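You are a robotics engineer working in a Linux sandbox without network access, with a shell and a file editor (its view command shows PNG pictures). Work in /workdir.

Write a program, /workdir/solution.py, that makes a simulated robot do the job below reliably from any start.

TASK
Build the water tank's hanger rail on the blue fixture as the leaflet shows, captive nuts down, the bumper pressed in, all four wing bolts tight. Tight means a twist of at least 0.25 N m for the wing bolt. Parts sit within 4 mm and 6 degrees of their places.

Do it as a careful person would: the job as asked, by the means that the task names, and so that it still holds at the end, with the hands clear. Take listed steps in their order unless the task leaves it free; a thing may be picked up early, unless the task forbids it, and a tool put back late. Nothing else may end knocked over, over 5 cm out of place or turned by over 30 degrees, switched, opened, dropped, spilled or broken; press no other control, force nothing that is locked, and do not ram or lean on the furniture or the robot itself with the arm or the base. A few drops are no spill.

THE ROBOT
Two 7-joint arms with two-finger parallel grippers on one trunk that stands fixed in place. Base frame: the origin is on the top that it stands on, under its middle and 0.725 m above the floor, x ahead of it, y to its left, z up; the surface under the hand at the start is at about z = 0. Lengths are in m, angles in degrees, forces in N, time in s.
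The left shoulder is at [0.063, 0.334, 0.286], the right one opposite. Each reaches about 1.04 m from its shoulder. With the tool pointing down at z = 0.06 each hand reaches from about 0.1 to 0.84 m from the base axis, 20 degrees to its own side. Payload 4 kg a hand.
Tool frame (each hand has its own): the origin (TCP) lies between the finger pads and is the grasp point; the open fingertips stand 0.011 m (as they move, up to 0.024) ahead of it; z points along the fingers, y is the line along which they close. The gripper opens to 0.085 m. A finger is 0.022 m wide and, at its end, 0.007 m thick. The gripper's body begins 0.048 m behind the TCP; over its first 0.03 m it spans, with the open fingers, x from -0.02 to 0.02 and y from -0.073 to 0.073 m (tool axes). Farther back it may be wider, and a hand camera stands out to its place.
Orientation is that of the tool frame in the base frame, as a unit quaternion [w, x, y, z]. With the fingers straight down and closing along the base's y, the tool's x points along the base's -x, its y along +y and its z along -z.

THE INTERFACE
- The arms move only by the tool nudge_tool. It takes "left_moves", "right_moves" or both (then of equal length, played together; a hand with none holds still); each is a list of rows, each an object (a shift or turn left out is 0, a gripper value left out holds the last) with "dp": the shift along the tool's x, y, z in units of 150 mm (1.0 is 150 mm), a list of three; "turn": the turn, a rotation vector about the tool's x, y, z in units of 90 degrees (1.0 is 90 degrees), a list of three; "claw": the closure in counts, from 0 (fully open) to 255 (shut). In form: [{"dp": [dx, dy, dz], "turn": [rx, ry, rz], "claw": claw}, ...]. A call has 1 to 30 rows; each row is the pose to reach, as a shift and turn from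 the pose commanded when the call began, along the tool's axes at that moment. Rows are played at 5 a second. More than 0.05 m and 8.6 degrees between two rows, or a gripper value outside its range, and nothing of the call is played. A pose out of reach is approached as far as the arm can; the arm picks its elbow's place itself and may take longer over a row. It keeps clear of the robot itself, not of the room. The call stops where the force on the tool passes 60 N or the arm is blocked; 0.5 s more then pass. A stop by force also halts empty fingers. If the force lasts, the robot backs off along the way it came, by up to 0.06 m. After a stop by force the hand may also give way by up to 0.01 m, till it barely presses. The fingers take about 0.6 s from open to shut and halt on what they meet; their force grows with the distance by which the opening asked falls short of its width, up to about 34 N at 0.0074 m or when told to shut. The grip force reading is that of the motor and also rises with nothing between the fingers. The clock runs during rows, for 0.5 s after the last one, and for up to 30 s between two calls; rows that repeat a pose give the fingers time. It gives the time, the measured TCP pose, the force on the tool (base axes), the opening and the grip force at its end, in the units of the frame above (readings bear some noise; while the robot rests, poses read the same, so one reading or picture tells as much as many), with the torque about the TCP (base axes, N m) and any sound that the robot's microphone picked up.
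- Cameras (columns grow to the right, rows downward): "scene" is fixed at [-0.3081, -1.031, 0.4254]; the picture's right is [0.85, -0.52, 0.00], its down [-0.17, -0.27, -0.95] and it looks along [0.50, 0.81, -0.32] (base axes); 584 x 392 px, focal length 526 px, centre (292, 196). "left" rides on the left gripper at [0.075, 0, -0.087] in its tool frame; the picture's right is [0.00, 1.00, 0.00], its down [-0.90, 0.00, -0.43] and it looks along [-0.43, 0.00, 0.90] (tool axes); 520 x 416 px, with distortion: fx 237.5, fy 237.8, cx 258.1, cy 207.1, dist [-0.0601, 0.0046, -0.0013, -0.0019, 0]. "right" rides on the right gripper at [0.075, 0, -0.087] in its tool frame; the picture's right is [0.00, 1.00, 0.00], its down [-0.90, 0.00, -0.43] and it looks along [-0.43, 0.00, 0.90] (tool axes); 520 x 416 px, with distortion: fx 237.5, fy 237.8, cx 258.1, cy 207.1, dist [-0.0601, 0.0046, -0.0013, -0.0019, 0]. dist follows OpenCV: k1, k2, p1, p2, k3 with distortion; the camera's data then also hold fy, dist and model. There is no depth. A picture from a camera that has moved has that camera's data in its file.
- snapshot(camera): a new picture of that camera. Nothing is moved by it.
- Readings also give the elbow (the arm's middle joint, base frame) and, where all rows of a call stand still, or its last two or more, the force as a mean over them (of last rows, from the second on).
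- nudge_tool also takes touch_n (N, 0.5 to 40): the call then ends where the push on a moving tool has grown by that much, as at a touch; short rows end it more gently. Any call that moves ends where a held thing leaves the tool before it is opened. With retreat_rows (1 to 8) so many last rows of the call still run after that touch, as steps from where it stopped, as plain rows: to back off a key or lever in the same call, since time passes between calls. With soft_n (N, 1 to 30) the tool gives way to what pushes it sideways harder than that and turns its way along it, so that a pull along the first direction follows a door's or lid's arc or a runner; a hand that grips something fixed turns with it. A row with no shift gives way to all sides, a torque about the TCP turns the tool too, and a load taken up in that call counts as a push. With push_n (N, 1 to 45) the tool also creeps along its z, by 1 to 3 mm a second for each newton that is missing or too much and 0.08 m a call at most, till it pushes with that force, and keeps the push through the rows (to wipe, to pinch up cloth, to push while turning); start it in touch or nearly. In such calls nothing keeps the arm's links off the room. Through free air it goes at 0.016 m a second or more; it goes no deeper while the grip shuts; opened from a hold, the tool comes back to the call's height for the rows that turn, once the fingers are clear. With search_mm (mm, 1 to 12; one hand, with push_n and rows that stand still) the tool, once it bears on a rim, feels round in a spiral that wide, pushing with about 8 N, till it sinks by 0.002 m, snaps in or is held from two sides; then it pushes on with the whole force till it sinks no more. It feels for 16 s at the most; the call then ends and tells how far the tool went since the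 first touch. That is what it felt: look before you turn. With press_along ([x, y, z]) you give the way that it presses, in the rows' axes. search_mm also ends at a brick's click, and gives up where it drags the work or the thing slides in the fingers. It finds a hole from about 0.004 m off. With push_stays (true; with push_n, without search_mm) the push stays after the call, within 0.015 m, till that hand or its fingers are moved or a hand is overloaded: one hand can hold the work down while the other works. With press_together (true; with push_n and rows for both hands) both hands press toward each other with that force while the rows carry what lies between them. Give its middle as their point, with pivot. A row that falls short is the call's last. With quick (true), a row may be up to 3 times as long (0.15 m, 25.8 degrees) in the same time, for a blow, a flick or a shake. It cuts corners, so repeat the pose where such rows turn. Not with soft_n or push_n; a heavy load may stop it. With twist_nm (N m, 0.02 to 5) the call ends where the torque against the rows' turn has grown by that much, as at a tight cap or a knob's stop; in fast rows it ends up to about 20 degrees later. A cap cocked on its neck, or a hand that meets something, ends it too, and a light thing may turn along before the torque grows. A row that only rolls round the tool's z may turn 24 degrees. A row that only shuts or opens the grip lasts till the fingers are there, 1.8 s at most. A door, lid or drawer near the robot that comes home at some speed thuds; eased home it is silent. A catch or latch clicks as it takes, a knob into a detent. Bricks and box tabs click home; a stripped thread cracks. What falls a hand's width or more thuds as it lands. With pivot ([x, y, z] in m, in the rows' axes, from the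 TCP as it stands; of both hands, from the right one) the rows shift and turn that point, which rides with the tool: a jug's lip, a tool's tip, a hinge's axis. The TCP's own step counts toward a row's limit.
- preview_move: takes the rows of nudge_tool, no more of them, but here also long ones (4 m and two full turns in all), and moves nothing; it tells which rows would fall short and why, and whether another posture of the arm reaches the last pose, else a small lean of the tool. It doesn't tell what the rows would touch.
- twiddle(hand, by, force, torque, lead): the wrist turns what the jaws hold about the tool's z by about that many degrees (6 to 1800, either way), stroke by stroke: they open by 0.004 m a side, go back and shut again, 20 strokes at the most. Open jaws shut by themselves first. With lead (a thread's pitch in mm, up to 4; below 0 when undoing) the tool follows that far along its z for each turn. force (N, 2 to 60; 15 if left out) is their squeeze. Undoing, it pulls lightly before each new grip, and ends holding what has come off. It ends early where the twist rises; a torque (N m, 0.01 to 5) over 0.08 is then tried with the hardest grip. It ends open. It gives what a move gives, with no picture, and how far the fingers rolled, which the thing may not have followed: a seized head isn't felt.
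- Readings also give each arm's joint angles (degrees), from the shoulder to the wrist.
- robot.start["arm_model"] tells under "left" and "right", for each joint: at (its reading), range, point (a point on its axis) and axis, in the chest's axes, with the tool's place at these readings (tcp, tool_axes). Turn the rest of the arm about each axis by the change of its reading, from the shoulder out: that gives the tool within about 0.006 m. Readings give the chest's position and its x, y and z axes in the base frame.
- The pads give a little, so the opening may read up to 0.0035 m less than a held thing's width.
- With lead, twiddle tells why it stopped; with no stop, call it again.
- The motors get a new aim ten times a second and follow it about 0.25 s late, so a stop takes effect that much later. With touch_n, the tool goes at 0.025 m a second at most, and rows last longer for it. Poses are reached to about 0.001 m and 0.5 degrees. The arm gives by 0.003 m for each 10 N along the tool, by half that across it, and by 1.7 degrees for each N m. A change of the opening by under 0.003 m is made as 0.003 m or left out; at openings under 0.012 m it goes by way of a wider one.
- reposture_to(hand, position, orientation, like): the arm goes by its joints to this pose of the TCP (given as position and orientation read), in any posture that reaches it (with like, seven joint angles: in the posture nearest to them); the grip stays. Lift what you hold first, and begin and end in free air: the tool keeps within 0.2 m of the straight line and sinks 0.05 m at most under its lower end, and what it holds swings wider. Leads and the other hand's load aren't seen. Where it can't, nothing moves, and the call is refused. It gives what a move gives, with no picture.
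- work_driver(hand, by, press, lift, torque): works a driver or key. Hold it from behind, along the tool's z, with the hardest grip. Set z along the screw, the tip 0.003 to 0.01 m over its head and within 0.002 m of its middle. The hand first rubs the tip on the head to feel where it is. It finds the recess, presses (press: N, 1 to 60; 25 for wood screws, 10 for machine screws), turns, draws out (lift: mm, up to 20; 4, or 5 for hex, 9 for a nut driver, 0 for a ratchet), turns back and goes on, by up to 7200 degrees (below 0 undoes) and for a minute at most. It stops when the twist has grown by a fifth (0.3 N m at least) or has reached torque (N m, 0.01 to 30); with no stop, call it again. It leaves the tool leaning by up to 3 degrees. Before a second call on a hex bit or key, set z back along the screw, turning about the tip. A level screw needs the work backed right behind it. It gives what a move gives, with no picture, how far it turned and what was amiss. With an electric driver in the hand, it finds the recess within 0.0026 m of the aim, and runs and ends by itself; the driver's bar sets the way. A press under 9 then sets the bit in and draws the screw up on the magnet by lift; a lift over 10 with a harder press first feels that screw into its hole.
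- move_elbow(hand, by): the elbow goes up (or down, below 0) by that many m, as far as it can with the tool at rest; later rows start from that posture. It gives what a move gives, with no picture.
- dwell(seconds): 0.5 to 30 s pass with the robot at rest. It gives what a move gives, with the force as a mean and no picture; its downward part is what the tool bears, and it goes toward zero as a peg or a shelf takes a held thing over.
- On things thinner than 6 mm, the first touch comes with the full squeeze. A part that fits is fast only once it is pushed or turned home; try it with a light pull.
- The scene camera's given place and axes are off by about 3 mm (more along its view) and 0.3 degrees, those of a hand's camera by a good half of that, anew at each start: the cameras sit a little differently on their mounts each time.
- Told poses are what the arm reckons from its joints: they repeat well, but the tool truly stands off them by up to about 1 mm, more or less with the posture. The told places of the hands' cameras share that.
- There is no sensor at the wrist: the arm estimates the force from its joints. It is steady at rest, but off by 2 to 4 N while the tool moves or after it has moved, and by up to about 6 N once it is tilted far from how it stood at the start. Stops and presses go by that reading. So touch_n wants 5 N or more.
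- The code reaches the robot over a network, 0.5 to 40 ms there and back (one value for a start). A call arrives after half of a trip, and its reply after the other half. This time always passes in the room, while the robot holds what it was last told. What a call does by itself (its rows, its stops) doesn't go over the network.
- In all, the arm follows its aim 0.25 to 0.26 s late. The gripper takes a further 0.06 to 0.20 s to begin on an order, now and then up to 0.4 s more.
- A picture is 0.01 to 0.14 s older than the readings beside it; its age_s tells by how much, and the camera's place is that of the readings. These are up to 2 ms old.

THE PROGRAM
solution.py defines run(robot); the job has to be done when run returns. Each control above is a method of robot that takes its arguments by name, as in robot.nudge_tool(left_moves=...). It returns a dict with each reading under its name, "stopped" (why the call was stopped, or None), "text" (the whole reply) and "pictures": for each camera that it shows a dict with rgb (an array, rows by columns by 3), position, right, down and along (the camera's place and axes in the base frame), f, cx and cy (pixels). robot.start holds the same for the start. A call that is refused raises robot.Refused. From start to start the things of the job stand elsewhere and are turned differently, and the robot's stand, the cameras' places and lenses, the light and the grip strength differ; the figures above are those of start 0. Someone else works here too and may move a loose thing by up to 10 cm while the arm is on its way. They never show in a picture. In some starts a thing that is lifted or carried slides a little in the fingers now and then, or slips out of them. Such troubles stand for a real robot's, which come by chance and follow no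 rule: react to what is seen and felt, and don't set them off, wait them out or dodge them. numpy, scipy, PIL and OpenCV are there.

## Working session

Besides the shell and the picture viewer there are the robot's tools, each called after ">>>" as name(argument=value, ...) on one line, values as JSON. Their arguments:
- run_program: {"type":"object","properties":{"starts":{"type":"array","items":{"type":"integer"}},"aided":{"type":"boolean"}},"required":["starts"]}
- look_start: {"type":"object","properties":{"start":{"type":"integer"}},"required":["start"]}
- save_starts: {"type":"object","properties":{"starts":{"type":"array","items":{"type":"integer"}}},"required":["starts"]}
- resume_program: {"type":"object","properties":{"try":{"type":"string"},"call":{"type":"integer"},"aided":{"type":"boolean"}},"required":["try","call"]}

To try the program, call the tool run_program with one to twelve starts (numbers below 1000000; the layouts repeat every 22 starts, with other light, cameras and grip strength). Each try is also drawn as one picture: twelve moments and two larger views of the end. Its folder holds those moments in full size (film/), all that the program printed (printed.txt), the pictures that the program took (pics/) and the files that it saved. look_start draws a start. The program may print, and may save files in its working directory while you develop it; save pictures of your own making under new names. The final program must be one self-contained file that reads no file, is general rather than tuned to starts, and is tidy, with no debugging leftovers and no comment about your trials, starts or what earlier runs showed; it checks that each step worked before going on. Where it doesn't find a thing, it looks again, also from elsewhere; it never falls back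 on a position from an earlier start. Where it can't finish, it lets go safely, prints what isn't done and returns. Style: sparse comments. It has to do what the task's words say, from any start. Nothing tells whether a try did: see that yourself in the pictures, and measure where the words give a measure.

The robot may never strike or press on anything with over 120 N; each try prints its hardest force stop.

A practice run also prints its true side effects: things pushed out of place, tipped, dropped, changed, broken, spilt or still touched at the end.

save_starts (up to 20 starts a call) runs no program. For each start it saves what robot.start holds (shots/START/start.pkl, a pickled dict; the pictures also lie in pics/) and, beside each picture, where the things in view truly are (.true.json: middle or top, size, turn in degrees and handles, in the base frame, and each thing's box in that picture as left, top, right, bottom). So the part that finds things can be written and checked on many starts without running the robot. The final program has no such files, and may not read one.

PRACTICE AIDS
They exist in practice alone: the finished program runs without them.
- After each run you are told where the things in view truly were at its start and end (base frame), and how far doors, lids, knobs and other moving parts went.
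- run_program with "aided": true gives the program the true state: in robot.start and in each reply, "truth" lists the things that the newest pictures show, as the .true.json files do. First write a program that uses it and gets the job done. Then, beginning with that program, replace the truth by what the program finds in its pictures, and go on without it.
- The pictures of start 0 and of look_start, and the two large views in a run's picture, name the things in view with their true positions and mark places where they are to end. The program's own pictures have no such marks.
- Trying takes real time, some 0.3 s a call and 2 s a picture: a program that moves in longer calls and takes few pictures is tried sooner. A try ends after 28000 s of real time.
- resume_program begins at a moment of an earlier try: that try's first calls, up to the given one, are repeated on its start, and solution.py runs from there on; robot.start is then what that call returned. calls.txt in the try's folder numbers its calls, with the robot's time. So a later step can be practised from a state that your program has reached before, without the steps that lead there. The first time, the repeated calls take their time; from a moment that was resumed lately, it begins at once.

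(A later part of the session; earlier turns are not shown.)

```bash
cd /workdir; cat dev/plan.py dev/shapes.py dev/debug.py
```

```text
# ---------------------------------------------------------------- planning

CLUTTER = 0.105
HOVER = 0.045
SWEEP = 0.048
LEANS = (0, 12, -12, 22, -22, 30, -30, 37, -37, 44, -44, 52, -52, 60, -60)
ROUND = tuple(range(0, 360, 15))


class Thing:
    def __init__(self, kind, T):
        self.kind, self.T = kind, T
        self.seated = self.tight = self.lost = False
        self.slots, self.failed = [], []

    @property
    def boxes(self):
        return [] if self.lost else moved(self.T, self.kind.boxes)


class Grip:
    """A way to hold a part: across `width`, between two heights of it (mm), the camera toward a heading."""

    def __init__(self, width, low, high, headings=(0, 180), cost=0.0, along=0.0):
        self.width, self.low, self.high, self.along = width / 1000, low / 1000, high / 1000, along / 1000
        self.headings, self.cost = headings, cost
        self.wide, self.loose = self.width + 0.016, max(0.014, self.width + 0.009)

    def tool(self, heading, lean):
        """The tool in the part's frame, with the pads' touch centred on the part."""
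        R = pointing_down(heading, lean)
        x, z = np.meshgrid(np.linspace(-0.011, 0.011, 23), tip_ahead(self.width) - np.linspace(0, 0.037, 38))
        pad = np.c_[x.ravel(), np.zeros(x.size), z.ravel()] @ R.T
        lift = self.low - pad[:, 2].min()
        touch = pad[pad[:, 2] + lift <= self.high].mean(0)
        return pose((self.along - touch[0], -touch[1], lift), R)


GRIPS = {PLATE: [Grip(40, -5, 5), Grip(58, -2, 5, (90, 270), cost=3)],
         RAIL: [Grip(50, -12, 3, cost=abs(x) / 8, along=x) for x in (0, 20, -20)],
         BUMPER: [Grip(24, 1.5, 12, ROUND)],
         PAD: [Grip(40, 1.5, 8, cost=abs(x) / 8, along=x) for x in (0, 25, -25)],
         BRACKET: [Grip(4, 14, 34, (90, 270))],
         BUSH: [Grip(24, 1.5, 9, ROUND)],
         BOLT: [Grip(4.4, 14, 25)]}

Plan = collections.namedtuple('Plan', 'thing arm grip lean hold start goal end cost')


def best_stance(arm, tools, width, obstacles, near, costs=0.0):
    """Of these tool poses the best one that the arm can come down to: (cost, index, posture above it)."""
    q, usable = arm.postures(tools)
    cost = (np.abs(q - near).max(2) / 150 + ramp(arm.chain.slack(q), 30, 6) + ramp(np.abs(q[..., 4]), 70, 125)
            + np.reshape(costs, (-1, 1)))
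    if usable.any():
        usable[usable] = arm.clearance(q[usable], obstacles, width, [], False) >= 0
    for k in np.argsort(np.where(usable, cost, np.inf), axis=None)[:usable.sum()]:
        i, j = divmod(k, 2)
        top = max(0.09, 0.148 - tools[i][2, 3])
        path = arm.follow(q[i, j], [shifted(tools[i], z * UP) for z in (0.015, 0.04, 0.07, top)])
        if path is not None and arm.clearance(path, obstacles, width, [], False).min() >= 0:
            return cost[i, j], i, path[-1]
    return None


def plan_moves(cell, thing, goals, source=None):
    """For each goal the easiest way to take a thing from `source` and set it down there, or None."""
    source = thing.T if source is None else source
    yaws = (0, 180) if thing.kind.period and thing.kind is not BOLT else ROUND
    obstacles = cell.obstacles(thing)
    best = [None] * len(goals)
    for lean, grip, arm in itertools.product(LEANS, GRIPS[thing.kind], cell.arms):
        cost = grip.cost + (abs(lean) / 20) ** 2 + 4 * thing.failed.count((arm.name, lean))
        wanted = [k for k, plan in enumerate(best) if not plan or plan.cost > cost + 0.3]
        if not wanted or thing.kind is PAD and abs(lean) > 40:
            continue
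        holds = [grip.tool(heading, lean) for heading in grip.headings]
        pick = best_stance(arm, [source @ G for G in holds], grip.wide, obstacles, arm.joints)
        for k in wanted if pick else ():
            hold, ways = holds[pick[1]], [goals[k] @ flat(0, 0, 0, yaw) for yaw in yaws]
            put = best_stance(arm, [S @ hold for S in ways], grip.loose, obstacles, pick[2])
            if put and (not best[k] or cost + pick[0] + put[0] < best[k].cost):
                best[k] = Plan(thing, arm, grip, lean, hold, pick[2], ways[put[1]], put[2], cost + pick[0] + put[0])
    return best


def plan_direct(cell, things, goals):
    """Match parts to places; of the moves that can be made, the hardest comes first."""
    plans = [plan_moves(cell, thing, goals) for thing in things]
    pairs = zip(*linear_sum_assignment([[plan.cost if plan else 100 for plan in row] for row in plans]))
    return max((plans[i][j] for i, j in pairs if plans[i][j]), key=lambda plan: plan.cost, default=None)


def plan_relay(cell, thing, goals):
    """A move to a spare place, from where the part can be taken on to one of the goals."""
    plans = [plan for plan in plan_moves(cell, thing, cell.spare_places(thing)) if plan]
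    for plan in sorted(plans, key=lambda plan: plan.cost)[:10]:
        if any(plan_moves(cell, thing, goals, plan.goal)):
            return plan
    return None


Draw = collections.namedtuple('Draw', 'thing arm width tool start shift')


def plan_draw(cell, thing, goals):
    """A push with the fingertips that slides a part over the table to where it can be gripped."""
    hx, hy, top = thing.kind.face
    obstacles = cell.obstacles(thing)
    for far, heading in itertools.product((0.03, 0.05, 0.08), (90, 270, 0, 180)):
        way = turn('z', yaw_of(thing.T) + heading)[:, 0]
        after = Thing(thing.kind, shifted(thing.T, (far + 0.01) * way))
        if not cell.free(after, thing) or not any(plan_moves(cell, thing, goals, shifted(thing.T, far * way))):
            continue
        depth, widths = (hy, (0.06, 0.03)) if heading % 180 else (hx, (0.014,))
        for width, lean, side, arm in itertools.product(widths, (0, 12, 22, 30, 37), (0, 180), cell.arms):
            R = pointing_down(yaw_of(thing.T) + heading + side, lean if side else -lean)
            tip = R @ (0, 0, tip_ahead(width)) + 0.011 * (way * math.cos(math.radians(lean))
                                                          - UP * math.sin(math.radians(lean)))
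            height = top / 1000 + thing.kind.rest
            back = depth / 1000 + 0.0025 + 0.55 * height * math.tan(math.radians(lean))
            tool = pose(thing.T[:3, 3] * (1, 1, 0) - back * way + 0.45 * height * UP - tip, R)
            shift = (far + 0.005) * way
            stance = best_stance(arm, [tool], width, obstacles, arm.joints)
            if stance and best_stance(arm, [shifted(tool, shift)], width, obstacles, stance[2]):
                return Draw(thing, arm, width, tool, stance[2], shift)
    return None


def plan_strokes(cell, bolt):
    """The arm, and the tool's first pose, for half turns of a bolt with the most room round them."""
    grip, obstacles = GRIPS[BOLT][0], cell.obstacles(bolt)
    best = None
    for arm, yaw in itertools.product(cell.arms, ROUND):
        tools = [flat(*bolt.T[:2, 3], 0.069, yaw - by) @ grip.tool(0, 0) for by in range(0, 181, 20)]
        q, usable = arm.postures(tools)
        for j in np.nonzero(usable.all(0))[0]:
            if np.abs(np.diff(q[:, j], axis=0)).max() < 40:
                room = arm.clearance(q[:, j], obstacles, SWEEP, [], False).min()
                score = arm.chain.slack(q[:, j]).min() - 0.1 * np.abs(q[:, j, 6]).max()
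                if room > 0 and (not best or score > best[0]):
                    best = score, arm, yaw
    return best and best[1:]


# ---------------------------------------------------------------- shapes
# An edge sample is four rows: its place, the normals of the two faces that meet
# there, and a flag for rims, which count also where they are no outline.

def samples(places, first, second, rim=False):
    places = np.array(places, float) / 1000
    return np.stack(np.broadcast_arrays(places, first, second, np.full(3, float(rim))), 1)


def prism(outline, z0, z1, step=3.0, rim=False):
    """Edges of an upright prism whose outline (mm) runs counter-clockwise."""
    points = np.array(outline, float)
    sides = np.roll(points, -1, 0) - points
    lengths = np.linalg.norm(sides, axis=1)
    normals = np.c_[sides[:, 1], -sides[:, 0], 0 * lengths] / lengths[:, None]
    heights = np.arange(z0 + step / 2, z1, step)
    out = []
    for k, (p, side, length) in enumerate(zip(points, sides, lengths)):
        n = max(1, round(length / step))
        xy = p + (np.arange(n)[:, None] + 0.5) / n * side
        out += [samples(np.c_[xy, np.full(n, z1)], UP, normals[k], rim),
                samples(np.c_[xy, np.full(n, z0)], -UP, normals[k]),
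                samples(np.c_[np.tile(p, (len(heights), 1)), heights], normals[k - 1], normals[k])]
    return np.concatenate(out)


def slab(x, y, z0, z1, step=3.0, rim=False):
    return prism([(x, y), (-x, y), (-x, -y), (x, -y)], z0, z1, step, rim)


def circle(r, n, x=0.0, y=0.0):
    a = np.arange(n) * 2 * np.pi / n
    return np.c_[x + r * np.cos(a), y + r * np.sin(a)]


def hole(x, y, r, z0, z1):
    """A hole that is seen through; one with no depth stands for a dark hole's rim."""
    edges = prism(circle(r, int(8 + 2 * r), x, y)[::-1], z0, z1, 100, z0 == z1)
    return edges[edges[:, 1, 2] > 0] if z0 == z1 else edges


def lathe(profile, n=32, rim=False):
    """Edges of a turned solid; its profile (r, z in mm) runs from the bottom to the top."""
    profile = np.array(profile, float)
    along = np.diff(profile, axis=0)
    faces = np.vstack([(0, -1), along[:, ::-1] * (1, -1) / np.linalg.norm(along, axis=1)[:, None], (0, 1)])

    def spun(rz, shift=0.0):
        a = (np.arange(n) + shift) * 2 * np.pi / n
        return np.c_[rz[0] * np.cos(a), rz[0] * np.sin(a), np.full(n, rz[1])]

    out = []
    for k, point in enumerate(profile):
        cap, side = sorted(faces[k:k + 2], key=lambda f: -abs(f[1]))
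        out.append(samples(spun(point), spun(cap), spun(side), rim and k == len(profile) - 1))
    for point, side, face in zip(profile, along, faces[1:]):
        count = round(np.linalg.norm(side) / 2)
        out += [samples(spun(point + (k + 0.5) / count * side), spun(face, -0.5), spun(face, 0.5))
                for k in range(count)]
    return np.concatenate(out)


def placed(T, edges):
    out = edges.copy()
    out[:, :3] = edges[:, :3] @ T[:3, :3].T
    out[:, 0] += T[:3, 3]
    return out


def ramp(value, low, high):
    return np.clip((value - low) / (high - low), 0, 1)


def tint(rgb, hue, spread, least):
    """How well colours agree with a hue (degrees) of at least some strength."""
    u, v = rgb[..., 0] - rgb[..., 1], rgb[..., 1] - rgb[..., 2]
    off = np.abs(wrap(np.degrees(np.arctan2(v, u)) - hue))
    return ramp(off, 1.4 * spread, 0.7 * spread) * ramp(chroma(rgb), 0.6 * least, 1.2 * least)


def chroma(rgb):
    return (rgb.max(-1) - rgb.min(-1)) / (rgb.mean(-1) + 0.08)


COLOURS = {
    'blue': lambda rgb: tint(rgb, -117, 30, 0.25),
    'red': lambda rgb: tint(rgb, 6, 16, 0.3),
    'brass': lambda rgb: tint(rgb, 85, 22, 0.25),
    'wood': lambda rgb: tint(rgb, 50, 14, 0.25),
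    'black': lambda rgb: ramp(rgb.max(-1), 0.52, 0.36) * ramp(chroma(rgb), 0.45, 0.3),
    'grey': lambda rgb: ramp(chroma(rgb), 0.36, 0.2),
    'ivory': lambda rgb: ramp(chroma(rgb), 0.36, 0.2) * ramp(rgb.mean(-1), 0.35, 0.55),
}


class Kind:
    """A kind of thing. Its frame lies in the face that it is seated on, x along its length."""

    def __init__(self, name, colour, edges, boxes, face, holes=(), rest=0.0, period=180, least=0.75):
        self.name, self.colour, self.edges, self.boxes = name, COLOURS[colour], np.concatenate(edges), boxes
        self.face, self.holes, self.rest, self.period, self.least = face, holes, rest / 1000, period, least


NESTS = (-135, -45, 45, 135)
SLOTS = (-81, -27, 27, 81)
PINS = ((-102, -11), (-78, 11), (78, -11), (102, 11))
STRIP_HOLES = ((-45, 0, 7.7), (45, 0, 7.7), (-12, -11, 3.7), (12, 11, 3.7))
RAIL_HOLES = [(x, 0, 6) for x in NESTS] + [(x, y, 3.25) for x, y in PINS] + [(0, 0, 4.2)]
WING = [(6, 4), (12, 7), (17, 12), (19.5, 18), (18.5, 23), (14.5, 25), (10.5, 23.5), (7, 18.5), (4.5, 14)]
WING_EDGES = placed(pose(R=turn('x', 90)), prism(WING, -2.2, 2.2, 2))

FIXTURE = Kind('fixture', 'blue',
               [slab(190, 45, 0, 6, 5)] + [hole(x, 0, 10.25, 38, 38) for x in NESTS],
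               [box((-190, 190), (-45, 45), (0, 6)), box((-172, 172), (-17, 17), (0, 41))]
               + [box((x - 3, x + 3), (y - 3, y + 3), (0, 68)) for x, y in PINS], (190, 45, 6))
RACK = Kind('rack', 'wood', [slab(85, 70, 0, 5)],
            [box((-85, 85), (-70, 70), (0, 6))]
            + [box((x - 3.5, x + 3.5), (-66, 66), (0, 25)) for x in (-65, -25, 25, 65)], (85, 70, 10), least=0.5)
BOARD = Kind('board', 'wood', [slab(99, 54, 0, 30)], [box((-99, 99), (-54, 54), (0, 30))], (99, 54, 30))
BLOCK = Kind('block', 'wood', [slab(22.5, 22.5, 0, 16)], [box((-23, 23), (-23, 23), (0, 16))],
             (22.5, 22.5, 16), [(0, 0, 13)], period=90)
CARTONS = [Kind('carton', 'wood', [slab(x, 75, 0, 100, 6)], [box((-x, x), (-75, 75), (0, 100))], (x, 75, 100))
           for x in (110, 130)]
EASEL = pose((0, 0, 0.003), turn('x', 60))
LEAFLET = Kind('leaflet', 'ivory', [placed(EASEL @ pose((0, 0.15, 0)), slab(200, 150, -3, 0, 6))],
               moved(EASEL, [box((-208, 208), (0, 310), (-60, 6))]), None)
PLATE = Kind('anchor plate', 'grey', [slab(29, 20, 0, 5, 2, True), hole(0, 0, 5, 5, 5)],
             [box((-29, 29), (-20, 20), (0, 5)), box((-9, 9), (-9, 9), (-12.5, 0))], (29, 20, 5), rest=25, least=0.55)
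RAIL = Kind('rail', 'red', [slab(170, 25, -15, 1.5, 4)] + [hole(*h, 3, 3) for h in RAIL_HOLES],
            [box((-170, 170), (-25, 25), (-15, 3))], (170, 25, 3), rest=15)
BUMPER = Kind('bumper', 'black', [lathe([(12, 0), (12, 11), (11, 13.8), (8.5, 15)])],
              [box((-12, 12), (-12, 12), (0, 15)), box((-4, 4), (-4, 4), (-5, 0))], (12, None, 10),
              rest=16, period=0)
PAD = Kind('pad', 'black', [slab(66, 20, 0, 8)] + [hole(*h, 0, 8) for h in STRIP_HOLES[:2]],
           [box((-66, 66), (-20, 20), (0, 8))], (66, 20, 8), STRIP_HOLES[:2])
BRACKET = Kind('bracket', 'brass', [slab(66, 20, 0, 4)] + [hole(*h, 0, 4) for h in STRIP_HOLES],
               [box((-66, 66), (-20, 20), (0, 4)), box((-2, 2), (-20, 20), (4, 34))], (66, 20, 4), STRIP_HOLES[:2])
BUSH = Kind('bush', 'ivory', [prism(circle(12, 32), 0, 9, 2, True), hole(0, 0, 5.5, 9, 9)],
            [box((-12, 12), (-12, 12), (0, 9)), box((-7.5, 7.5), (-7.5, 7.5), (-10, 0))], (12, None, 9),
            [(0, 0, 5.5)], rest=30, period=0)
BOLT = Kind('wing bolt', 'grey',
            [lathe([(4, -35), (4, -1)]), lathe([(8.8, 0), (7, 14.5)], rim=True), WING_EDGES,
             placed(flat(0, 0, 0, 180), WING_EDGES)],
            [box((-19.5, 19.5), (-2.5, 2.5), (4, 25)), box((-9.5, 9.5), (-9.5, 9.5), (0, 13)),
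             box((-4, 4), (-4, 4), (-35, 0))], (19.5, 3, 20), rest=41)


# ---- development only
import pickle, os, time, traceback
LOG = []
OUT = []
_print = print
def print(*a):
    OUT.append(' '.join(map(str, a)))
STATE = {'calls': 0, 'reply': None}
def fmt(T): return '(%.1f %.1f %.1f|%.1f t%.1f)' % (*(T[:3, 3] * 1000), yaw_of(T), tilt_of(T))
def diff(A, B):
    return 'd(%.1f %.1f %.1f|%.1f %.1f %.1f)' % (*((B - A)[:3, 3] * 1000), *np.degrees(rotvec(B[:3, :3] @ A[:3, :3].T)))
def truth_near(kind, T):
    c = [t for t in (STATE.get('truth') or []) if kind.name in t['name']]
    if not c: return ''
    mid = np.array([corners(B, h) for B, h in kind.boxes]).reshape(-1, 3)
    mid = apply(T, (mid.min(0) + mid.max(0)) / 2)
    t = min(c, key=lambda t: np.linalg.norm(np.array(t['centre']) - mid))
    return 'truth-est[%.1f %.1f %.1f y%.0f]' % (*((np.array(t['centre']) - mid) * 1000), wrap(t['yaw'] - yaw_of(T), 180))
def note(what, *a):
    if what == 'refit':
        s = '%s %s %s met %.2f n%d %s' % (a[0].kind.name, fmt(a[1]), diff(a[0].T, a[1]), a[2], a[3], truth_near(a[0].kind, a[1]))
        LOG[-1]['fits'].append((a[0].kind.name, a[1]))
    elif what == 'held':
        s = '%s %s met %.2f %s' % (a[0].kind.name, diff(a[3], a[1]), a[2], truth_near(a[0].kind, a[3]))
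        LOG[-1]['fits'].append((a[0].kind.name, a[1]))
    elif what in ('plan', 'relay'):
        p = a[1]
        s = '%s %s lean %.0f grip %.0f from %s to %s cost %.1f' % (a[0].kind.name, p.arm.name, math.degrees(math.asin(np.clip(p.hold[2, 0], -1, 1))), p.grip.width * 1000, fmt(a[0].T), fmt(p.goal), p.cost)
    else:
        s = ' '.join(fmt(x) if isinstance(x, np.ndarray) and x.shape == (4, 4) else '%.4f' % x if isinstance(x, float) else str(x) for x in a)
    print('* [c%d p%d] %s %s' % (STATE['calls'], len(LOG) - 1, what, s))
class Spy:
    def __init__(s, robot): s.r = robot; s.start = robot.start; s.Refused = robot.Refused
    def __getattr__(s, name):
        f = getattr(s.r, name)
        def call(**k):
            STATE['calls'] += 1
            try: r = f(**k)
            except s.Refused as e:
                print('  c%d %s REFUSED %s' % (STATE['calls'], name, e)); raise
            if r.get('truth'): STATE['truth'] = r['truth']
            if 'heard' in r and 'keys' not in STATE: STATE['keys'] = 1; print('  heard key', repr(r['heard']))
            if name in ('snapshot', 'preview_move'): return r
            h = k.get('hand') or ('left' if 'left_moves' in k else 'right' if 'right_moves' in k else None)
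            if h:
                opts = {a: (np.round(b, 2).tolist() if not isinstance(b, (str, bool)) else b) for a, b in k.items() if a not in ('left_moves', 'right_moves', 'hand', 'position', 'orientation', 'like', 'press_along')}
                extra = [l for l in r['text'].split('\n') if l.strip() and not l.startswith(('left_', 'right_', 'clock', 'chest', 'left joints', 'right joints'))]
                print('  c%d t%.0f %s %s %s p%s f%s m%s w%.1f g%.0f %s %s' % (STATE['calls'], r['clock'], name[:5], h[0], opts or '', np.round(np.array(r[h + '_position']) * 1000, 1).tolist(), np.round(r[h + '_ft_force'], 0).tolist(), np.round(r[h + '_torque'], 2).tolist(), r[h + '_grip_width'] * 1000, r[h + '_grasp_force'], 'STOP ' + r['stopped'].split('; the commanded')[0] if r['stopped'] else '', '|'.join(l for l in extra if not l.startswith(('stopped in', 'stops so')))[:300]))
            return r
        return call
def _look(self):
    r = self.robot.snapshot(camera=self.name)
    picture = r['pictures'][self.name]
    view = View(picture, self)
    LOG.append(dict(cam=self.name, picture=picture, tool=self.tool, width=self.width, q=self.joints, mount=self.mount, white=self.white, load=self.load, truth=r.get('truth'), fits=[], call=STATE['calls']))
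    return view
Arm.look = _look
KINDS = [FIXTURE, RACK, BOARD, BLOCK, *CARTONS, LEAFLET, PLATE, RAIL, BUMPER, PAD, BRACKET, BUSH, BOLT]
POINTS = {}
def checkpoint(cell):
    POINTS[STATE['calls']] = dict(things=[(KINDS.index(t.kind), {k: v for k, v in vars(t).items() if k not in ('kind', 'slots')}, [(KINDS.index(p), x, y) for p, x, y in t.slots]) for t in cell.things],
        arms=[dict(mount=a.mount, white=a.white, parked=a.parked) for a in cell.arms], snapped=cell.snapped, model=cell.robot.start['arm_model'], reply={k: v for k, v in cell.reply.items() if k != 'pictures'})
    POINTS[STATE['calls']] = copy.deepcopy(POINTS[STATE['calls']])
    print('* checkpoint', STATE['calls'])
def restore(robot, folder, call):
    P = pickle.load(open('/workdir/runs/%s/points.pkl' % folder, 'rb'))[call]
    robot.start = {**P['reply'], **robot.start, 'arm_model': P['model']}
    STATE['calls'] = call
    cell = Cell(robot)
    for k, d, slots in P['things']:
        t = Thing(KINDS[k], d['T']); vars(t).update(d); cell.things.append(t); t.slots = [(KINDS[p], x, y) for p, x, y in slots]
    cell.fixture = cell.of(FIXTURE)[0]; cell.snapped = P.get('snapped', False)
    for a, d in zip(cell.arms, P['arms']): vars(a).update(d)
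    return cell
_run = run
RESUME = None
def resumed(cell):
    try: build(cell)
    except (Stuck, Trouble) as why: print('Stopped:', why)
    stand_clear(cell); print(left_undone(cell))
def run(robot):
    robot = Spy(robot)
    try:
        if RESUME: resumed(restore(robot, *RESUME))
        else: _run(robot)
    except Exception:
        print(traceback.format_exc())
    finally:
        _print(([o for o in OUT if o.startswith('Stopped')] + OUT[-1:])[0][-160:])
        open('out.txt', 'w').write('\n'.join(OUT) + '\n')
        pickle.dump(LOG, open('log.pkl', 'wb')); pickle.dump(POINTS, open('points.pkl', 'wb'))
```

```bash
cd /workdir; cat dev/vision.py dev/solids.py; cat dev/mk.sh; ls; ls tries 2>/dev/null | tail -15
```

```text
# ---------------------------------------------------------------- pictures

BOX_WIRE = np.array([np.roll((t, a, b), k) for t in np.linspace(-1, 1, 9)
                     for a in (-1, 1) for b in (-1, 1) for k in range(3)])


class View:
    """A hand camera's picture, with where it was taken from and what the robot hides in it."""

    def __init__(self, picture, arm):
        rgb = picture['rgb'].astype(np.float32)
        if arm.white is None:
            upper = rgb[:len(rgb) // 2].reshape(-1, 3)
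            arm.white = np.median(upper[upper.mean(1) >= np.median(upper.mean(1))], 0)
        self.rgb = rgb / arm.white
        self.soft = cv2.GaussianBlur(2 * self.rgb - self.rgb.mean(2, keepdims=True), (0, 0), 0.6)
        self.field = edge_field(self.soft).astype(np.float32)
        u, _, vt = np.linalg.svd(np.array([picture[k] for k in ('right', 'down', 'along')], float).T)
        self.told = pose(picture['position'], u @ vt)
        self.arm, self.tool = arm, arm.tool
        self.focal = np.array([picture['f'], picture.get('fy', picture['f'])])
        self.centre = np.array([picture['cx'], picture['cy']])
        self.lens = picture.get('dist', np.zeros(5))
        self.clear = np.zeros(rgb.shape[:2], np.float32)
        self.clear[3:-3, 3:-3] = 1
        self.blocks = []
        self.cover(moved(self.tool, finger_boxes(arm.width), 0.001) + moved(np.eye(4), POLE, 0.004))

    @property
    def camera(self):
        return self.told @ self.arm.mount

    def pixels(self, points):
        """Where points in the camera's frame show."""
        xy = np.clip(points[..., :2] / np.maximum(points[..., 2:], 0.005), -2, 2)
        x, y = xy[..., 0], xy[..., 1]
        k1, k2, p1, p2, k3 = self.lens
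        r2 = x * x + y * y
        k = 1 + r2 * (k1 + r2 * (k2 + r2 * k3))
        bent = np.stack([x * k + 2 * p1 * x * y + p2 * (r2 + 2 * x * x),
                         y * k + 2 * p2 * x * y + p1 * (r2 + 2 * y * y)], -1)
        return bent * self.focal + self.centre

    def project(self, points):
        return self.pixels(apply(inv(self.camera), points))

    def cover(self, boxes):
        for B, half in boxes:
            wire = apply(inv(self.camera) @ B, BOX_WIRE * half)
            wire = wire[wire[:, 2] > 0.01]
            if len(wire) > 2:
                cv2.fillConvexPoly(self.clear, cv2.convexHull(np.round(self.pixels(wire)).astype(np.int32)), 0)

    def among(self, boxes):
        """The same view, knowing that these boxes hide what lies in or behind them."""
        view = copy.copy(self)
        view.blocks = moved(inv(self.camera), boxes, -0.0012)
        return view

    @staticmethod
    def pick(image, uv, way=cv2.INTER_LINEAR):
        grid = uv.reshape(-1, uv.shape[-2], 2).astype(np.float32)
        if not grid.size:
            return np.zeros(uv.shape[:-1] + image.shape[2:])
        parts = [cv2.remap(image, grid[k:k + 30000], None, way) for k in range(0, len(grid), 30000)]
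        return np.concatenate(parts).reshape(uv.shape[:-1] + image.shape[2:])

    def outline(self, kind, C):
        """The edges of a thing at C (camera frame) that show: places, pixels and outward directions."""
        edges = placed(C, kind.edges)
        first, second = (np.einsum('na,na->n', edges[:, k], edges[:, 0]) < 0 for k in (1, 2))
        shown = np.where(edges[:, 3, 0] > 0, first, first != second) & (edges[:, 0, 2] > 0.03)
        edges, places = edges[shown], kind.edges[shown, 0]
        own = moved(C, kind.boxes, -0.0015)
        enter, leave = crossings(np.zeros(3), edges[:, 0], *stack(own + self.blocks))
        passed = np.where(np.arange(enter.shape[1]) < len(own), leave, enter)
        shown = ~((enter < leave) & (enter > 0) & (passed < 1)).any(1)
        edges, places = edges[shown], places[shown]
        uv = self.pixels(edges[:, 0])
        along = self.pixels(edges[:, 0] + 0.001 * np.cross(edges[:, 1], edges[:, 2])) - uv
        out = along[:, ::-1] * (1, -1) / (np.linalg.norm(along, axis=1)[:, None] + 1e-9)
        out *= np.sign(((self.pixels(edges[:, 0] + 0.001 * edges[:, 2]) - uv) * out).sum(1))[:, None]
        free = self.pick(self.clear, uv[:, None] + out[:, None] * np.array([[-2], [0], [2]])).min(1, initial=1) > 0.99
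        return places[free], uv[free], out[free]

    def match(self, kind, C, reach):
        """For each edge that shows, the nearest strong step in the picture and how much it counts."""
        places, uv, out = self.outline(kind, C)
        offsets = np.arange(-reach - 1, reach + 1.01, 0.5)
        profile = self.pick(self.soft, uv[:, None] + out[:, None] * offsets[:, None], cv2.INTER_CUBIC)
        step = np.linalg.norm(profile[:, 2:] - profile[:, :-2], axis=2)
        peak = (step[:, 1:-1] >= step[:, :-2]) & (step[:, 1:-1] > step[:, 2:])
        best = (np.sqrt(step[:, 1:-1]) * peak * np.exp(-0.5 * (offsets[2:-2] / reach) ** 2)).argmax(1)
        rows = np.arange(len(best))
        a, b, c = (step[rows, best + k] for k in range(3))
        off = offsets[best + 2] + np.clip(0.25 * (a - c) / np.minimum(a - 2 * b + c, -1e-6), -0.5, 0.5)
        contrast = b / (profile[rows, best + 2].mean(1) + 0.15)
        return places, uv + out * off[:, None], out, peak[rows, best] * ramp(contrast, 0.04, 0.2)

    def plan(self, z, low, high, size):
        """The picture laid flat at height z: colours, where they are seen, and the grid's places."""
        x, y = np.meshgrid(np.arange(low[0], high[0], size), np.arange(low[1], high[1], size))
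        places = np.stack([x, y, np.full_like(x, z)], -1)
        uv = self.project(places)
        return self.pick(self.rgb, uv), self.pick(self.clear, uv), places


def fit_edges(kind, views, relate, count, reaches):
    """Fit `count` unknowns, each about 0 +- 1; relate(x) gives the thing in each camera's frame.

    Returns them, the share of the shown edges that were met, and how many edges show.
    """
    x = np.zeros(count + 1)
    for reach in reaches:
        found = [view.match(kind, C, reach) for view, C in zip(views, relate(x[:-1]))]
        trust = np.concatenate([f[3] for f in found])
        if len(trust) < 8:
            return x[:-1], 0.0, len(trust)

        def misses(x):
            return np.concatenate([((view.pixels(apply(C, places)) - uv) * out).sum(1) + 0.3 * x[-1]
                                   for view, C, (places, uv, out, _) in zip(views, relate(x[:-1]), found)])

        miss = misses(x)
        share = min(1.0, 150 / len(trust))
        J = np.stack([(misses(x + 0.01 * e) - miss) / 0.01 for e in np.eye(len(x))], 1)
        step = np.zeros(len(x))
        for _ in range(4):
            weight = share * trust / (1 + ((miss + J @ step) / (0.3 * reach)) ** 2)
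            step = -np.linalg.solve(J.T @ (J * weight[:, None]) + np.eye(len(x)), J.T @ (weight * miss) + x)
        x = x + step
    met = np.minimum(1, 2 * trust) * (np.abs(misses(x)) < 0.9)
    return x[:-1], float(met.mean()), len(trust)


def fit(kind, T, views, spread, reaches=(4, 3, 2, 1.5, 1.5), about=None):
    """Move a thing onto its edges; `spread` is how far it may be off (x, y, z in mm, then degrees).

    The spread counts in the thing's own frame, or in the frame `about`.
    """
    about = T if about is None else about
    scale = np.array(spread) * np.repeat([0.001, np.pi / 180], 3)
    backs, inner = [inv(view.camera) @ about for view in views], inv(about) @ T

    def relate(x):
        D = twist(x * scale) @ inner
        return [back @ D for back in backs]

    x, met, shown = fit_edges(kind, views, relate, 6, reaches)
    return about @ twist(x * scale) @ inner, met, shown


def hunt(kind, T, views, spans, about=None):
    """The pose near T whose edges agree best with the pictures, from a grid of (span, step) per axis."""
    axes = [np.arange(-(span // step), span // step + 1) * step if span else [0.0] for span, step in spans]
    grid = np.array(list(itertools.product(*axes)))
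    turns = Rotation.from_rotvec(np.radians(grid[:, 3:])).as_matrix()
    about = T if about is None else about
    inner = inv(about) @ T
    score, total = np.zeros(len(grid)), 0
    for view in views:
        C = inv(view.camera) @ about
        places, _, out = view.outline(kind, C @ inner)
        keep = slice(None, None, len(places) // 90 + 1)
        angle = 2 * np.arctan2(out[keep, 1], out[keep, 0])
        uv = view.pixels(apply(C, apply(inner, places[keep]) @ turns.transpose(0, 2, 1) + grid[:, None, :3] / 1000))
        field = view.pick(view.field, uv)
        score += ((field[..., 0] * np.cos(angle) + field[..., 1] * np.sin(angle)) * view.pick(view.clear, uv)).sum(1)
        total += len(angle)
    far = np.linalg.norm(grid / np.maximum(np.abs(grid).max(0), 1), axis=1)
    best = np.argmax(score / max(total, 1) - 0.05 * far)
    return about @ pose(grid[best, :3] / 1000, turns[best]) @ inner


@functools.lru_cache(None)
def stencils(kind, size, yaw):
    """Masks for a thing seen from above: its top face, what lies round it, and its edges' directions."""
    hx, hy, _ = kind.face
    mm = 1000 * size
    n = int((math.hypot(hx, hy or 0) + 10) / mm) + 1
    grid = np.stack(np.meshgrid(*[np.arange(-n, n + 1) * mm] * 2), -1) @ turn('z', yaw)[:2, :2]
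    x, y = grid[..., 0], grid[..., 1]
    depth = hx - np.hypot(x, y) if hy is None else np.minimum(hx - np.abs(x), hy - np.abs(y))
    for cx, cy, r in kind.holes:
        depth = np.minimum(depth, np.hypot(x - cx, y - cy) - r)
    inside = ramp(depth, 0, 2) * (1 - 0.85 * ramp(depth, 10, 14))
    around = ramp(depth, 0, -2) * ramp(depth, -10, -7)
    band = ramp(np.abs(depth), 1.3 * mm, 0.3 * mm)
    angle = 2 * np.arctan2(*np.gradient(depth))
    masks = inside / inside.sum(), around / around.sum(), band * np.cos(angle), band * np.sin(angle)
    return [(mask / (1 if k < 2 else band.sum())).astype(np.float32) for k, mask in enumerate(masks)]


def edge_field(rgb):
    """Edges as vectors of twice their direction, up to 1 long."""
    gx, gy = (cv2.Sobel(rgb, cv2.CV_32F, *d) / 8 for d in ((1, 0), (0, 1)))
    field = np.dstack([(gx * gx - gy * gy).sum(2), 2 * (gx * gy).sum(2)])
    size = np.linalg.norm(field, axis=2) + 1e-9
    return field * (ramp(np.sqrt(size) / (rgb.mean(2) + 0.15), 0.02, 0.12) / size)[..., None]


def spot(kind, view, z, low, high, count):
    """The likeliest places of a thing that lies level at height z, as (score, pose)."""
    hx, hy, top = kind.face
    size = float(np.clip(hx / 20000, 0.001, 0.003))
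    edge = math.hypot(hx, hy or 0) / 1000 + 0.012
    rgb, seen, places = view.plan(z + top / 1000, np.array(low) - edge, np.array(high) + edge, size)
    both = np.dstack([kind.colour(rgb) * seen, seen]).astype(np.float32)
    field = (edge_field(rgb) * seen[..., None]).astype(np.float32)
    best, best_yaw = np.zeros(seen.shape), np.zeros(seen.shape)
    for yaw in np.arange(0, kind.period or 1, min(6, 360 // hx)):
        inside, around, *edges = (cv2.filter2D(image, -1, mask, borderType=cv2.BORDER_CONSTANT) for image, mask in
                                  zip((both, both, field[..., 0], field[..., 1]), stencils(kind, size, yaw)))
        filled = inside[..., 0] / np.maximum(inside[..., 1], 0.75)
        spilt = around[..., 0] / np.maximum(around[..., 1], 0.1)
        score = (filled * (1 + sum(edges) / np.maximum(around[..., 1], 0.75)) - spilt) / 2
        score *= ramp(around[..., 1], 0.4, 0.7)
        best_yaw[score > best] = yaw
        best = np.maximum(best, score)
    best[((places[..., :2] < low) | (places[..., :2] > high)).any(-1)] = 0
    out = []
    while len(out) < count and best.max() > 0.2:
        at = np.unravel_index(best.argmax(), best.shape)
        out.append((float(best[at]), flat(*places[at][:2], z, best_yaw[at])))
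        local = np.abs(apply(inv(out[-1][1]), places)[..., :2]) * 1000
        best[(local < 1.5 * np.array([hx, hy or hx])).all(-1)] = 0
    return out


def calibrate(views, T):
    """Fit the fixture's place and how the cameras sit on their mounts; returns the place and the share met."""
    arms = list({view.arm.name: view.arm for view in views}.values())
    level, loose = np.array([0.005, 0.005, 0, 0, 0, 0.03]), np.repeat([0.0015, 0.002], 3)

    def unpack(x):
        return T @ twist(x[:6] * level), {arm: twist(v * loose) for arm, v in zip(arms, x[6:].reshape(-1, 6))}

    def relate(x):
        where, mounts = unpack(x)
        return [inv(view.told @ mounts[view.arm]) @ where for view in views]

    x, met, _ = fit_edges(FIXTURE, views, relate, 6 + 6 * len(arms), (6, 4, 3, 2, 1.5, 1.5))
    where, mounts = unpack(x)
    for arm in arms:
        arm.mount = mounts[arm]
    return where, met


# ---------------------------------------------------------------- solids

def box(x, y, z):
    """A box as (pose, half sizes), from its spans in millimetres."""
    span = np.array([x, y, z], float) / 1000
    return pose(span.mean(1)), np.abs(span[:, 1] - span[:, 0]) / 2


def moved(T, boxes, grow=0.0):
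    return [(T @ B, half + grow) for B, half in boxes]


def stack(boxes):
    return np.array([B for B, _ in boxes]), np.array([half for _, half in boxes])


def corners(B, half):
    return apply(B, np.array(list(itertools.product((-1, 1), repeat=3))) * half)


def ball_gaps(centres, radii, B, half):
    """Distances between balls (..., n) and boxes (..., m), as (..., n, m)."""
    d = centres[..., :, None, :] - B[..., None, :, :3, 3]
    local = np.abs(np.einsum('...nma,...mab->...nmb', d, B[..., :3, :3])) - half
    return np.linalg.norm(np.maximum(local, 0), axis=-1) + np.minimum(local.max(-1), 0) - radii[:, None]


def box_gaps(A, a, B, b):
    """Separation of pairs of boxes, by the widest gap along a separating axis."""
    R = A[:, :3, :3].transpose(0, 2, 1) @ B[:, :3, :3]
    t = np.einsum('na,nab->nb', B[:, :3, 3] - A[:, :3, 3], A[:, :3, :3])
    cols = R.transpose(0, 2, 1)
    crossed = np.cross(np.eye(3)[None, :, None], cols[:, None]).reshape(len(A), 9, 3)
    axes = np.concatenate([np.broadcast_to(np.eye(3), R.shape), cols, crossed], 1)
    size = np.linalg.norm(axes, axis=2)
    reach = (np.abs(axes) * a[:, None]).sum(2) + (np.abs(axes @ R) * b[:, None]).sum(2)
    wide = (np.abs((axes * t[:, None]).sum(2)) - reach) / np.maximum(size, 1e-3)
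    return np.where(size > 1e-3, wide, -1).max(1)


def crossings(eye, points, B, half):
    """Where the rays from the eye to points (at 1) enter and leave each box; they miss it where enter > leave."""
    start = np.einsum('ma,mab->mb', eye - B[:, :3, 3], B[:, :3, :3])
    ray = np.einsum('na,mab->nmb', points - eye, B[:, :3, :3]) + 1e-9
    near, far = (-half - start) / ray, (half - start) / ray
    return np.minimum(near, far).max(2), np.maximum(near, far).min(2)


def tip_ahead(width):
    """How far the fingertips stand ahead of the TCP at this opening."""
    return math.sqrt(0.05715 ** 2 - (width / 2 - 0.0052) ** 2) - 0.0323


def finger_boxes(width):
    """Pad ends, pads, knuckles, links and palm in the tool frame."""
    w, t = 500 * width, 1000 * tip_ahead(width)
    spans = [(11, w, w + 7.5, t - 7, t), (11, w, w + 13.5, t - 38, t - 6),
             (15, w + 1, w + 32, -50, t - 37), (19.5, min(w, 8), w + 14, -60, t - 39)]
    out = [box((-x, x), (s * y0, s * y1), (z0, z1)) for x, y0, y1, z0, z1 in spans for s in (1, -1)]
    return out + [box((-20, 20), (-max(68, w + 32), max(68, w + 32)), (-100, -48))]


CAMERA = pose((0.075, 0, -0.087), turn('y', -25.5) @ turn('z', 90))
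HAND_BODY = [(CAMERA @ pose((0, 0, -0.013)), np.array([0.016, 0.016, 0.012])),
             box((36, 68), (-6, 6), (-128, -104)), box((30, 83), (-47, 47), (-166, -142)),
             box((-56, -28), (-16, 16), (-123, -82)), box((-32, 32), (-32, 32), (-150, -100))]
POLE = [box((-95, 78), (-28, 28), (70, 118)), box((-50, 50), (-50, 50), (0, 75)),
        (pose((-0.085, 0, 0.46), turn('y', -13.5)), np.array([0.022, 0.022, 0.37])),
        box((-230, -70), (-100, 100), (720, 980))]


def hand_boxes(width):
    """The hand with the room that each piece of it should be left."""
    fingers = finger_boxes(width)
    same = np.eye(4)
    return (moved(same, fingers[:2], 0.0004) + moved(same, fingers[2:4], 0.001)
            + moved(same, fingers[4:], 0.003) + moved(same, HAND_BODY, 0.006))


def link_balls(points, tool):
    """Balls along an arm: four for its column and shoulder, then the moving links."""
    foot, shoulder = points[:, 0] * [1, 1, 0], points[:, 0] * [1, 1, 0] + points[:, 1] * UP
    spec = [(foot, shoulder, (0.1, 0.32, 0.54, 0.76), 0.052), (shoulder, shoulder, (0,), 0.068),
            (points[:, 1], points[:, 3], (0.2, 0.35, 0.5, 0.65, 0.8), 0.054), (points[:, 3], points[:, 3], (0,), 0.068),
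            (points[:, 3], points[:, 5], (0.2, 0.4, 0.6, 0.8), 0.048), (points[:, 5], points[:, 5], (0,), 0.056),
            (points[:, 5], tool[:, :3, 3], (0.15, 0.3, 0.45, 0.57), 0.043)]
    centres = np.stack([a + t * (b - a) for a, b, ts, _ in spec for t in ts], 1)
    return centres, np.array([r for _, _, ts, r in spec for _ in ts])
#!/bin/bash
cd /workdir; cat dev/{kin,solids,shapes,vision,motion,plan,cell,job,debug}.py "$@" > solution.py; python3 -c "
import solution" && rm -rf __pycache__
dev
pics
runs
shots
show.py
solution.py
start0
```

```bash
cd /workdir; cat dev/kin.py; cat dev/pv.py dev/tp.py dev/pops.py
```

```text
import collections
import contextlib
import copy
import functools
import itertools
import math

import cv2
import numpy as np
from scipy.optimize import linear_sum_assignment
from scipy.spatial.transform import Rotation

HANDS = ('left', 'right')
UP = np.array([0.0, 0.0, 1.0])


# ---------------------------------------------------------------- poses

def pose(p=(0, 0, 0), R=None):
    T = np.eye(4)
    T[:3, 3] = p
    if R is not None:
        T[:3, :3] = R
    return T


def turn(axis, deg):
    return Rotation.from_euler(axis, deg, degrees=True).as_matrix()


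def flat(x, y, z, yaw):
    return pose((x, y, z), turn('z', yaw))


def inv(T):
    return pose(-T[:3, :3].T @ T[:3, 3], T[:3, :3].T)


def apply(T, pts):
    return np.asarray(pts, float) @ T[:3, :3].T + T[:3, 3]


def shifted(T, d):
    return pose(T[:3, 3] + d, T[:3, :3])


def yaw_of(T):
    return math.degrees(math.atan2(T[1, 0], T[0, 0]))


def tilt_of(T):
    return math.degrees(math.acos(np.clip(T[2, 2], -1, 1)))


def rotvec(R):
    return Rotation.from_matrix(R).as_rotvec()


def twist(v):
    return pose(v[:3], Rotation.from_rotvec(v[3:]).as_matrix())


def gap(A, B):
    return (float(np.linalg.norm(A[:3, 3] - B[:3, 3])),
            math.degrees(np.linalg.norm(rotvec(A[:3, :3].T @ B[:3, :3]))))


def between(A, B, t):
    R = A[:3, :3] @ Rotation.from_rotvec(t * rotvec(A[:3, :3].T @ B[:3, :3])).as_matrix()
    return pose(A[:3, 3] + t * (B[:3, 3] - A[:3, 3]), R)


def wrap(deg, period=360.0):
    return (deg + period / 2) % period - period / 2


def pointing_down(yaw, lean=0.0):
    """Tool axes: fingers down, the camera toward `yaw`; a lean above 0 lifts the camera's side."""
    return turn('z', yaw) @ np.diag([1.0, -1.0, -1.0]) @ turn('y', lean)


# ---------------------------------------------------------------- kinematics

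class Chain:
    """One arm as a product of turns about its joint axes, for many postures at once."""

    def __init__(self, model, chest):
        self.axis = np.array(model['axis'], float) @ chest[:3, :3].T
        self.axis /= np.linalg.norm(self.axis, axis=1)[:, None]
        self.point = apply(chest, model['point'])
        u, _, vt = np.linalg.svd(np.array(model['tool_axes'], float).T)
        self.tool = chest @ pose(model['tcp'], u @ vt)
        self.limits = np.array(model['range'], float)
        frames = self.frames(-np.array([model['at']], float))[0]
        self.axis = np.einsum('jab,jb->ja', frames[:, :3, :3], self.axis)
        self.point = np.einsum('jab,jb->ja', frames[:, :3, :3], self.point) + frames[:, :3, 3]
        self.tool = frames[6] @ self.tool
        self.shoulder = np.array([*self.point[0, :2], self.point[1, 2]])
        self.upper = self.point[3, 2] - self.point[1, 2]
        self.fore = self.point[5, 2] - self.point[3, 2]
        self.hand = self.tool[2, 3] - self.point[5, 2]

    def frames(self, q):
        a = np.radians(q)[..., None, None]
        K = np.cross(np.eye(3), self.axis[:, None])
        R = np.eye(3) + np.sin(a) * K + (1 - np.cos(a)) * (K @ K)
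        F = np.zeros(q.shape + (4, 4))
        F[..., :3, :3] = R
        F[..., :3, 3] = self.point - np.einsum('njab,jb->nja', R, self.point)
        F[..., 3, 3] = 1
        for j in range(1, 7):
            F[:, j] = F[:, j - 1] @ F[:, j]
        return F

    def forward(self, q):
        """Tool poses, and the joints' points and axes."""
        F = self.frames(np.atleast_2d(np.asarray(q, float)))
        points = np.einsum('njab,jb->nja', F[..., :3, :3], self.point) + F[..., :3, 3]
        return F[:, 6] @ self.tool, points, np.einsum('njab,jb->nja', F[..., :3, :3], self.axis)

    def seeds(self, T, flip):
        """Elbow-up postures of the ideal arm; `flip` (1 or -1) is the way the wrist bends."""
        w = T[:, :3, 3] - self.hand * T[:, :3, 2] - self.shoulder
        d = np.clip(np.linalg.norm(w, axis=1), 0.2, self.upper + self.fore - 0.003)
        bend = np.arccos((d ** 2 - self.upper ** 2 - self.fore ** 2) / (2 * self.upper * self.fore))
        lift = np.arccos((d ** 2 + self.upper ** 2 - self.fore ** 2) / (2 * self.upper * d))
        q = np.zeros((len(T), 7))
        q[:, 0] = np.arctan2(w[:, 1], w[:, 0]) * self.axis[0, 2]
        q[:, 1] = (np.arctan2(np.hypot(w[:, 0], w[:, 1]), w[:, 2]) - lift) * self.axis[1, 1]
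        q[:, 3] = bend * self.axis[3, 1]
        W = self.frames(np.degrees(q))[:, 3, :3, :3].transpose(0, 2, 1) @ T[:, :3, :3] @ self.tool[:3, :3].T
        q[:, 4] = np.arctan2(flip * W[:, 1, 2], flip * W[:, 0, 2]) * self.axis[4, 2]
        q[:, 5] = flip * np.arccos(np.clip(W[:, 2, 2], -1, 1)) * self.axis[5, 1]
        q[:, 6] = np.arctan2(flip * W[:, 2, 1], -flip * W[:, 2, 0]) * self.axis[6, 2]
        return np.degrees(q)

    def solve(self, T, q, rounds=8):
        """Postures near q that reach the poses T, and which of them do."""
        q = np.array(q, float)
        for _ in range(rounds + 1):
            now, points, axes = self.forward(q)
            spin = Rotation.from_matrix(T[:, :3, :3] @ now[:, :3, :3].transpose(0, 2, 1)).as_rotvec()
            err = np.concatenate([T[:, :3, 3] - now[:, :3, 3], 0.3 * spin], 1)
            miss = np.linalg.norm(err, axis=1)
            if miss.max() < 2e-4:
                break
            J = np.concatenate([np.cross(axes, now[:, None, :3, 3] - points), 0.3 * axes], 2)
            step = J @ np.linalg.solve(J.transpose(0, 2, 1) @ J + 1e-4 * np.eye(6), err[..., None])
            step = np.degrees(step[..., 0])
            q += step * np.minimum(1, 20 / (np.abs(step).max(1) + 1e-9))[:, None]
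        return q, miss < 1e-3

    def slack(self, q):
        """Degrees to spare before a joint's stop; the stretched elbow counts as a stop."""
        room = np.minimum(q - self.limits[:, 0], self.limits[:, 1] - q)
        room[..., 3] = np.minimum(3 * (self.limits[3, 1] - q[..., 3]), q[..., 3] - 10)
        return room.min(-1)
"""pv.py RUN "[idx]" scale cols [crop w,h] [nofit]: pictures of a job run with their fits"""
exec(open('/workdir/dev/tv.py').read())
V=job(sys.argv[1]); fx=float(sys.argv[3]); ims=[]
crop=eval(sys.argv[5]) if len(sys.argv)>5 else None
for i in eval(sys.argv[2]):
    ims.append(draw(V[i],[] if len(sys.argv)>6 else V[i].fits,fx,crop and ((260,crop[2] if len(crop)>2 else 215),*crop[:2]),label='p%d c%d'%(i,V[i].log['call']),mask=False))
tile(ims,int(sys.argv[4]))
import pickle, json, sys, time, os
os.environ['OMP_NUM_THREADS']='1'
exec(''.join(open(f'/workdir/dev/{n}.py').read() for n in ('kin','solids','shapes','vision','motion','plan','cell','job')))
class R: pass
def fake(n):
    r=R(); r.start=pickle.load(open(f'/workdir/shots/{n}/start.pkl','rb'))
    s=Cell(r)
    th={}
    for c in ['scene','right','left']:
        for t in json.load(open(f'/workdir/shots/{n}/pics/000_{c}.true.json'))['things']: th[(t['name'],tuple(t['centre']))]=t
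    th=list(th.values())
    y=0.215 if [t for t in th if 'rail' in t['name']][0]['centre'][1]>0 else -0.185
    s.fixture=Thing(FIXTURE,flat(0.21,y,0,90))
    s.things=[s.fixture,Thing(CARTONS[0],flat(0.566,y-0.423,0,-85)),Thing(CARTONS[1],flat(0.565,y+0.41,0,-92)),Thing(LEAFLET,flat(0.46,y-0.03,0,-90))]
    for kind in (PLATE,RAIL,BUMPER,PAD,BRACKET,BUSH,BOLT):
        for t in th:
            if kind.name in t['name']: s.things.append(Thing(kind,flat(*t['centre'][:2],kind.rest,t['yaw'])))
    b=[t.T for t in s.things if t.kind is BUSH]
    if len(b)==4:
        s.things.append(Thing(BOARD,flat(*np.mean(b,0)[:2,3],0,yaw_of(b[0]))@pose((0,0.031,0))))
        s.things[-1].slots=[(part, x, y) for part, y in ((BUSH, -31), (BOLT, 31)) for x in SLOTS]
    b=[t.T for t in s.things if t.kind is PLATE]
    if len(b)>=3:
        loc=np.array([apply(inv(b[0]),T[:3,3]) for T in b]); c=(loc.max(0)+loc.min(0))/2
        s.things.append(Thing(RACK,b[0]@pose(c-[0,0,0.025])))
        s.things[-1].slots=[(PLATE, x, y) for x in (-45, 45) for y in (-40, 40)]
    return s
def one(n):
    c=fake(n) if isinstance(n,int) else real(n); t0=time.time(); o='%s %s'%(n,'A' if c.fixture.T[1,3]<0 else 'B')
    for st in STEPS:
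        kind=st.kind; o+=' '+kind.name.split()[-1][:3]+':'
        goals=[c.fixture.T@pose((x/1000,0,st.height/1000)) for x in st.places]
        while goals and [t for t in c.of(kind) if not t.seated]:
            loose=[t for t in c.of(kind) if not t.seated]
            p=d=plan_direct(c,loose,goals)
            for t in loose: p=p or plan_relay(c,t,goals)
            if p:
                o+='%s%s%d%s,'%('' if d else 'RELAY',p.arm.name[0],p.lean,'' if p.grip is GRIPS[kind][0] else '@%d'%(p.grip.along*1000 or p.grip.width*1000))
                p.thing.T=p.goal; p.thing.seated=p is d
                if d: goals=[g for g in goals if gap(g,p.goal)[0]>0.01]
                continue
            for t in loose: p=p or (not c.slots(kind) and plan_draw(c,t,goals))
            if p:
                o+='DRAW%s%d/%d,'%(p.arm.name[0],180-tilt_of(p.tool),np.linalg.norm(p.shift)*1000); p.thing.T=shifted(p.thing.T,p.shift*0.87); continue
            o+='FAIL,'; break
    o+=' tight:'+','.join((lambda p:'%s%d'%(p[0].name[0],p[1]) if p else 'FAIL')(plan_strokes(c,b)) for b in c.of(BOLT) if b.seated)
    return o+' %.0fs'%(time.time()-t0)
def real(run):
    import glob
    P=pickle.load(open(glob.glob(f'/workdir/runs/{run}/points.pkl')[0],'rb')); P=P[min(P)]
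    KINDS = [FIXTURE, RACK, BOARD, BLOCK, *CARTONS, LEAFLET, PLATE, RAIL, BUMPER, PAD, BRACKET, BUSH, BOLT]
    r=R(); r.start={**P['reply'],'arm_model':P['model']}; cell=Cell(r)
    for k, d, slots in P['things']:
        t = Thing(KINDS[k], d['T']); vars(t).update(d); cell.things.append(t); t.slots = [(KINDS[p], x, y) for p, x, y in slots]
    cell.fixture=cell.of(FIXTURE)[0]
    return cell
if __name__=='__main__':
    from multiprocessing import Pool
    for o in Pool().imap(one,[int(a) if a.isdigit() else a for a in sys.argv[1:]]): print(o,flush=True)
"""parts on the fixture that leave their seats, and loose parts that move"""
import pickle,sys
Z={'plate':37,'rail':40,'bumper':54,'pad':53,'bracket':74,'bush':61,'bolt':73}
for run in sys.argv[1:]:
    L=pickle.load(open(f'/workdir/runs/{run}/log.pkl','rb')); last={}; out=[]
    for i,l in enumerate(L):
        for t in l['truth'] or []:
            c=t['centre']; n=t['name'].split()[-1]
            if n in Z and abs(c[0]-0.21)<0.015 and c[2]*1000<Z[n]+25 and c[2]>0.03 and abs(abs(c[1])-0.2)<0.16 and not (n=='bolt' and c[2]<0.05):
                k=(n,round((c[1]-(0.215 if c[1]>0.01 else -0.185))/0.045))
                bad=(c[2]*1000-Z[n]>1.5 or t['tilt']>(5 if n=='bolt' else 2))
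                if bad!=last.get(k,False): out.append('p%d c%d %s %s'%(i,l['call'],k,(round(c[0]*1000),round(c[1]*1000),round(c[2]*1000),t['tilt']) if bad else 'ok'))
                last[k]=bad
    print(run,'; '.join(out))
```

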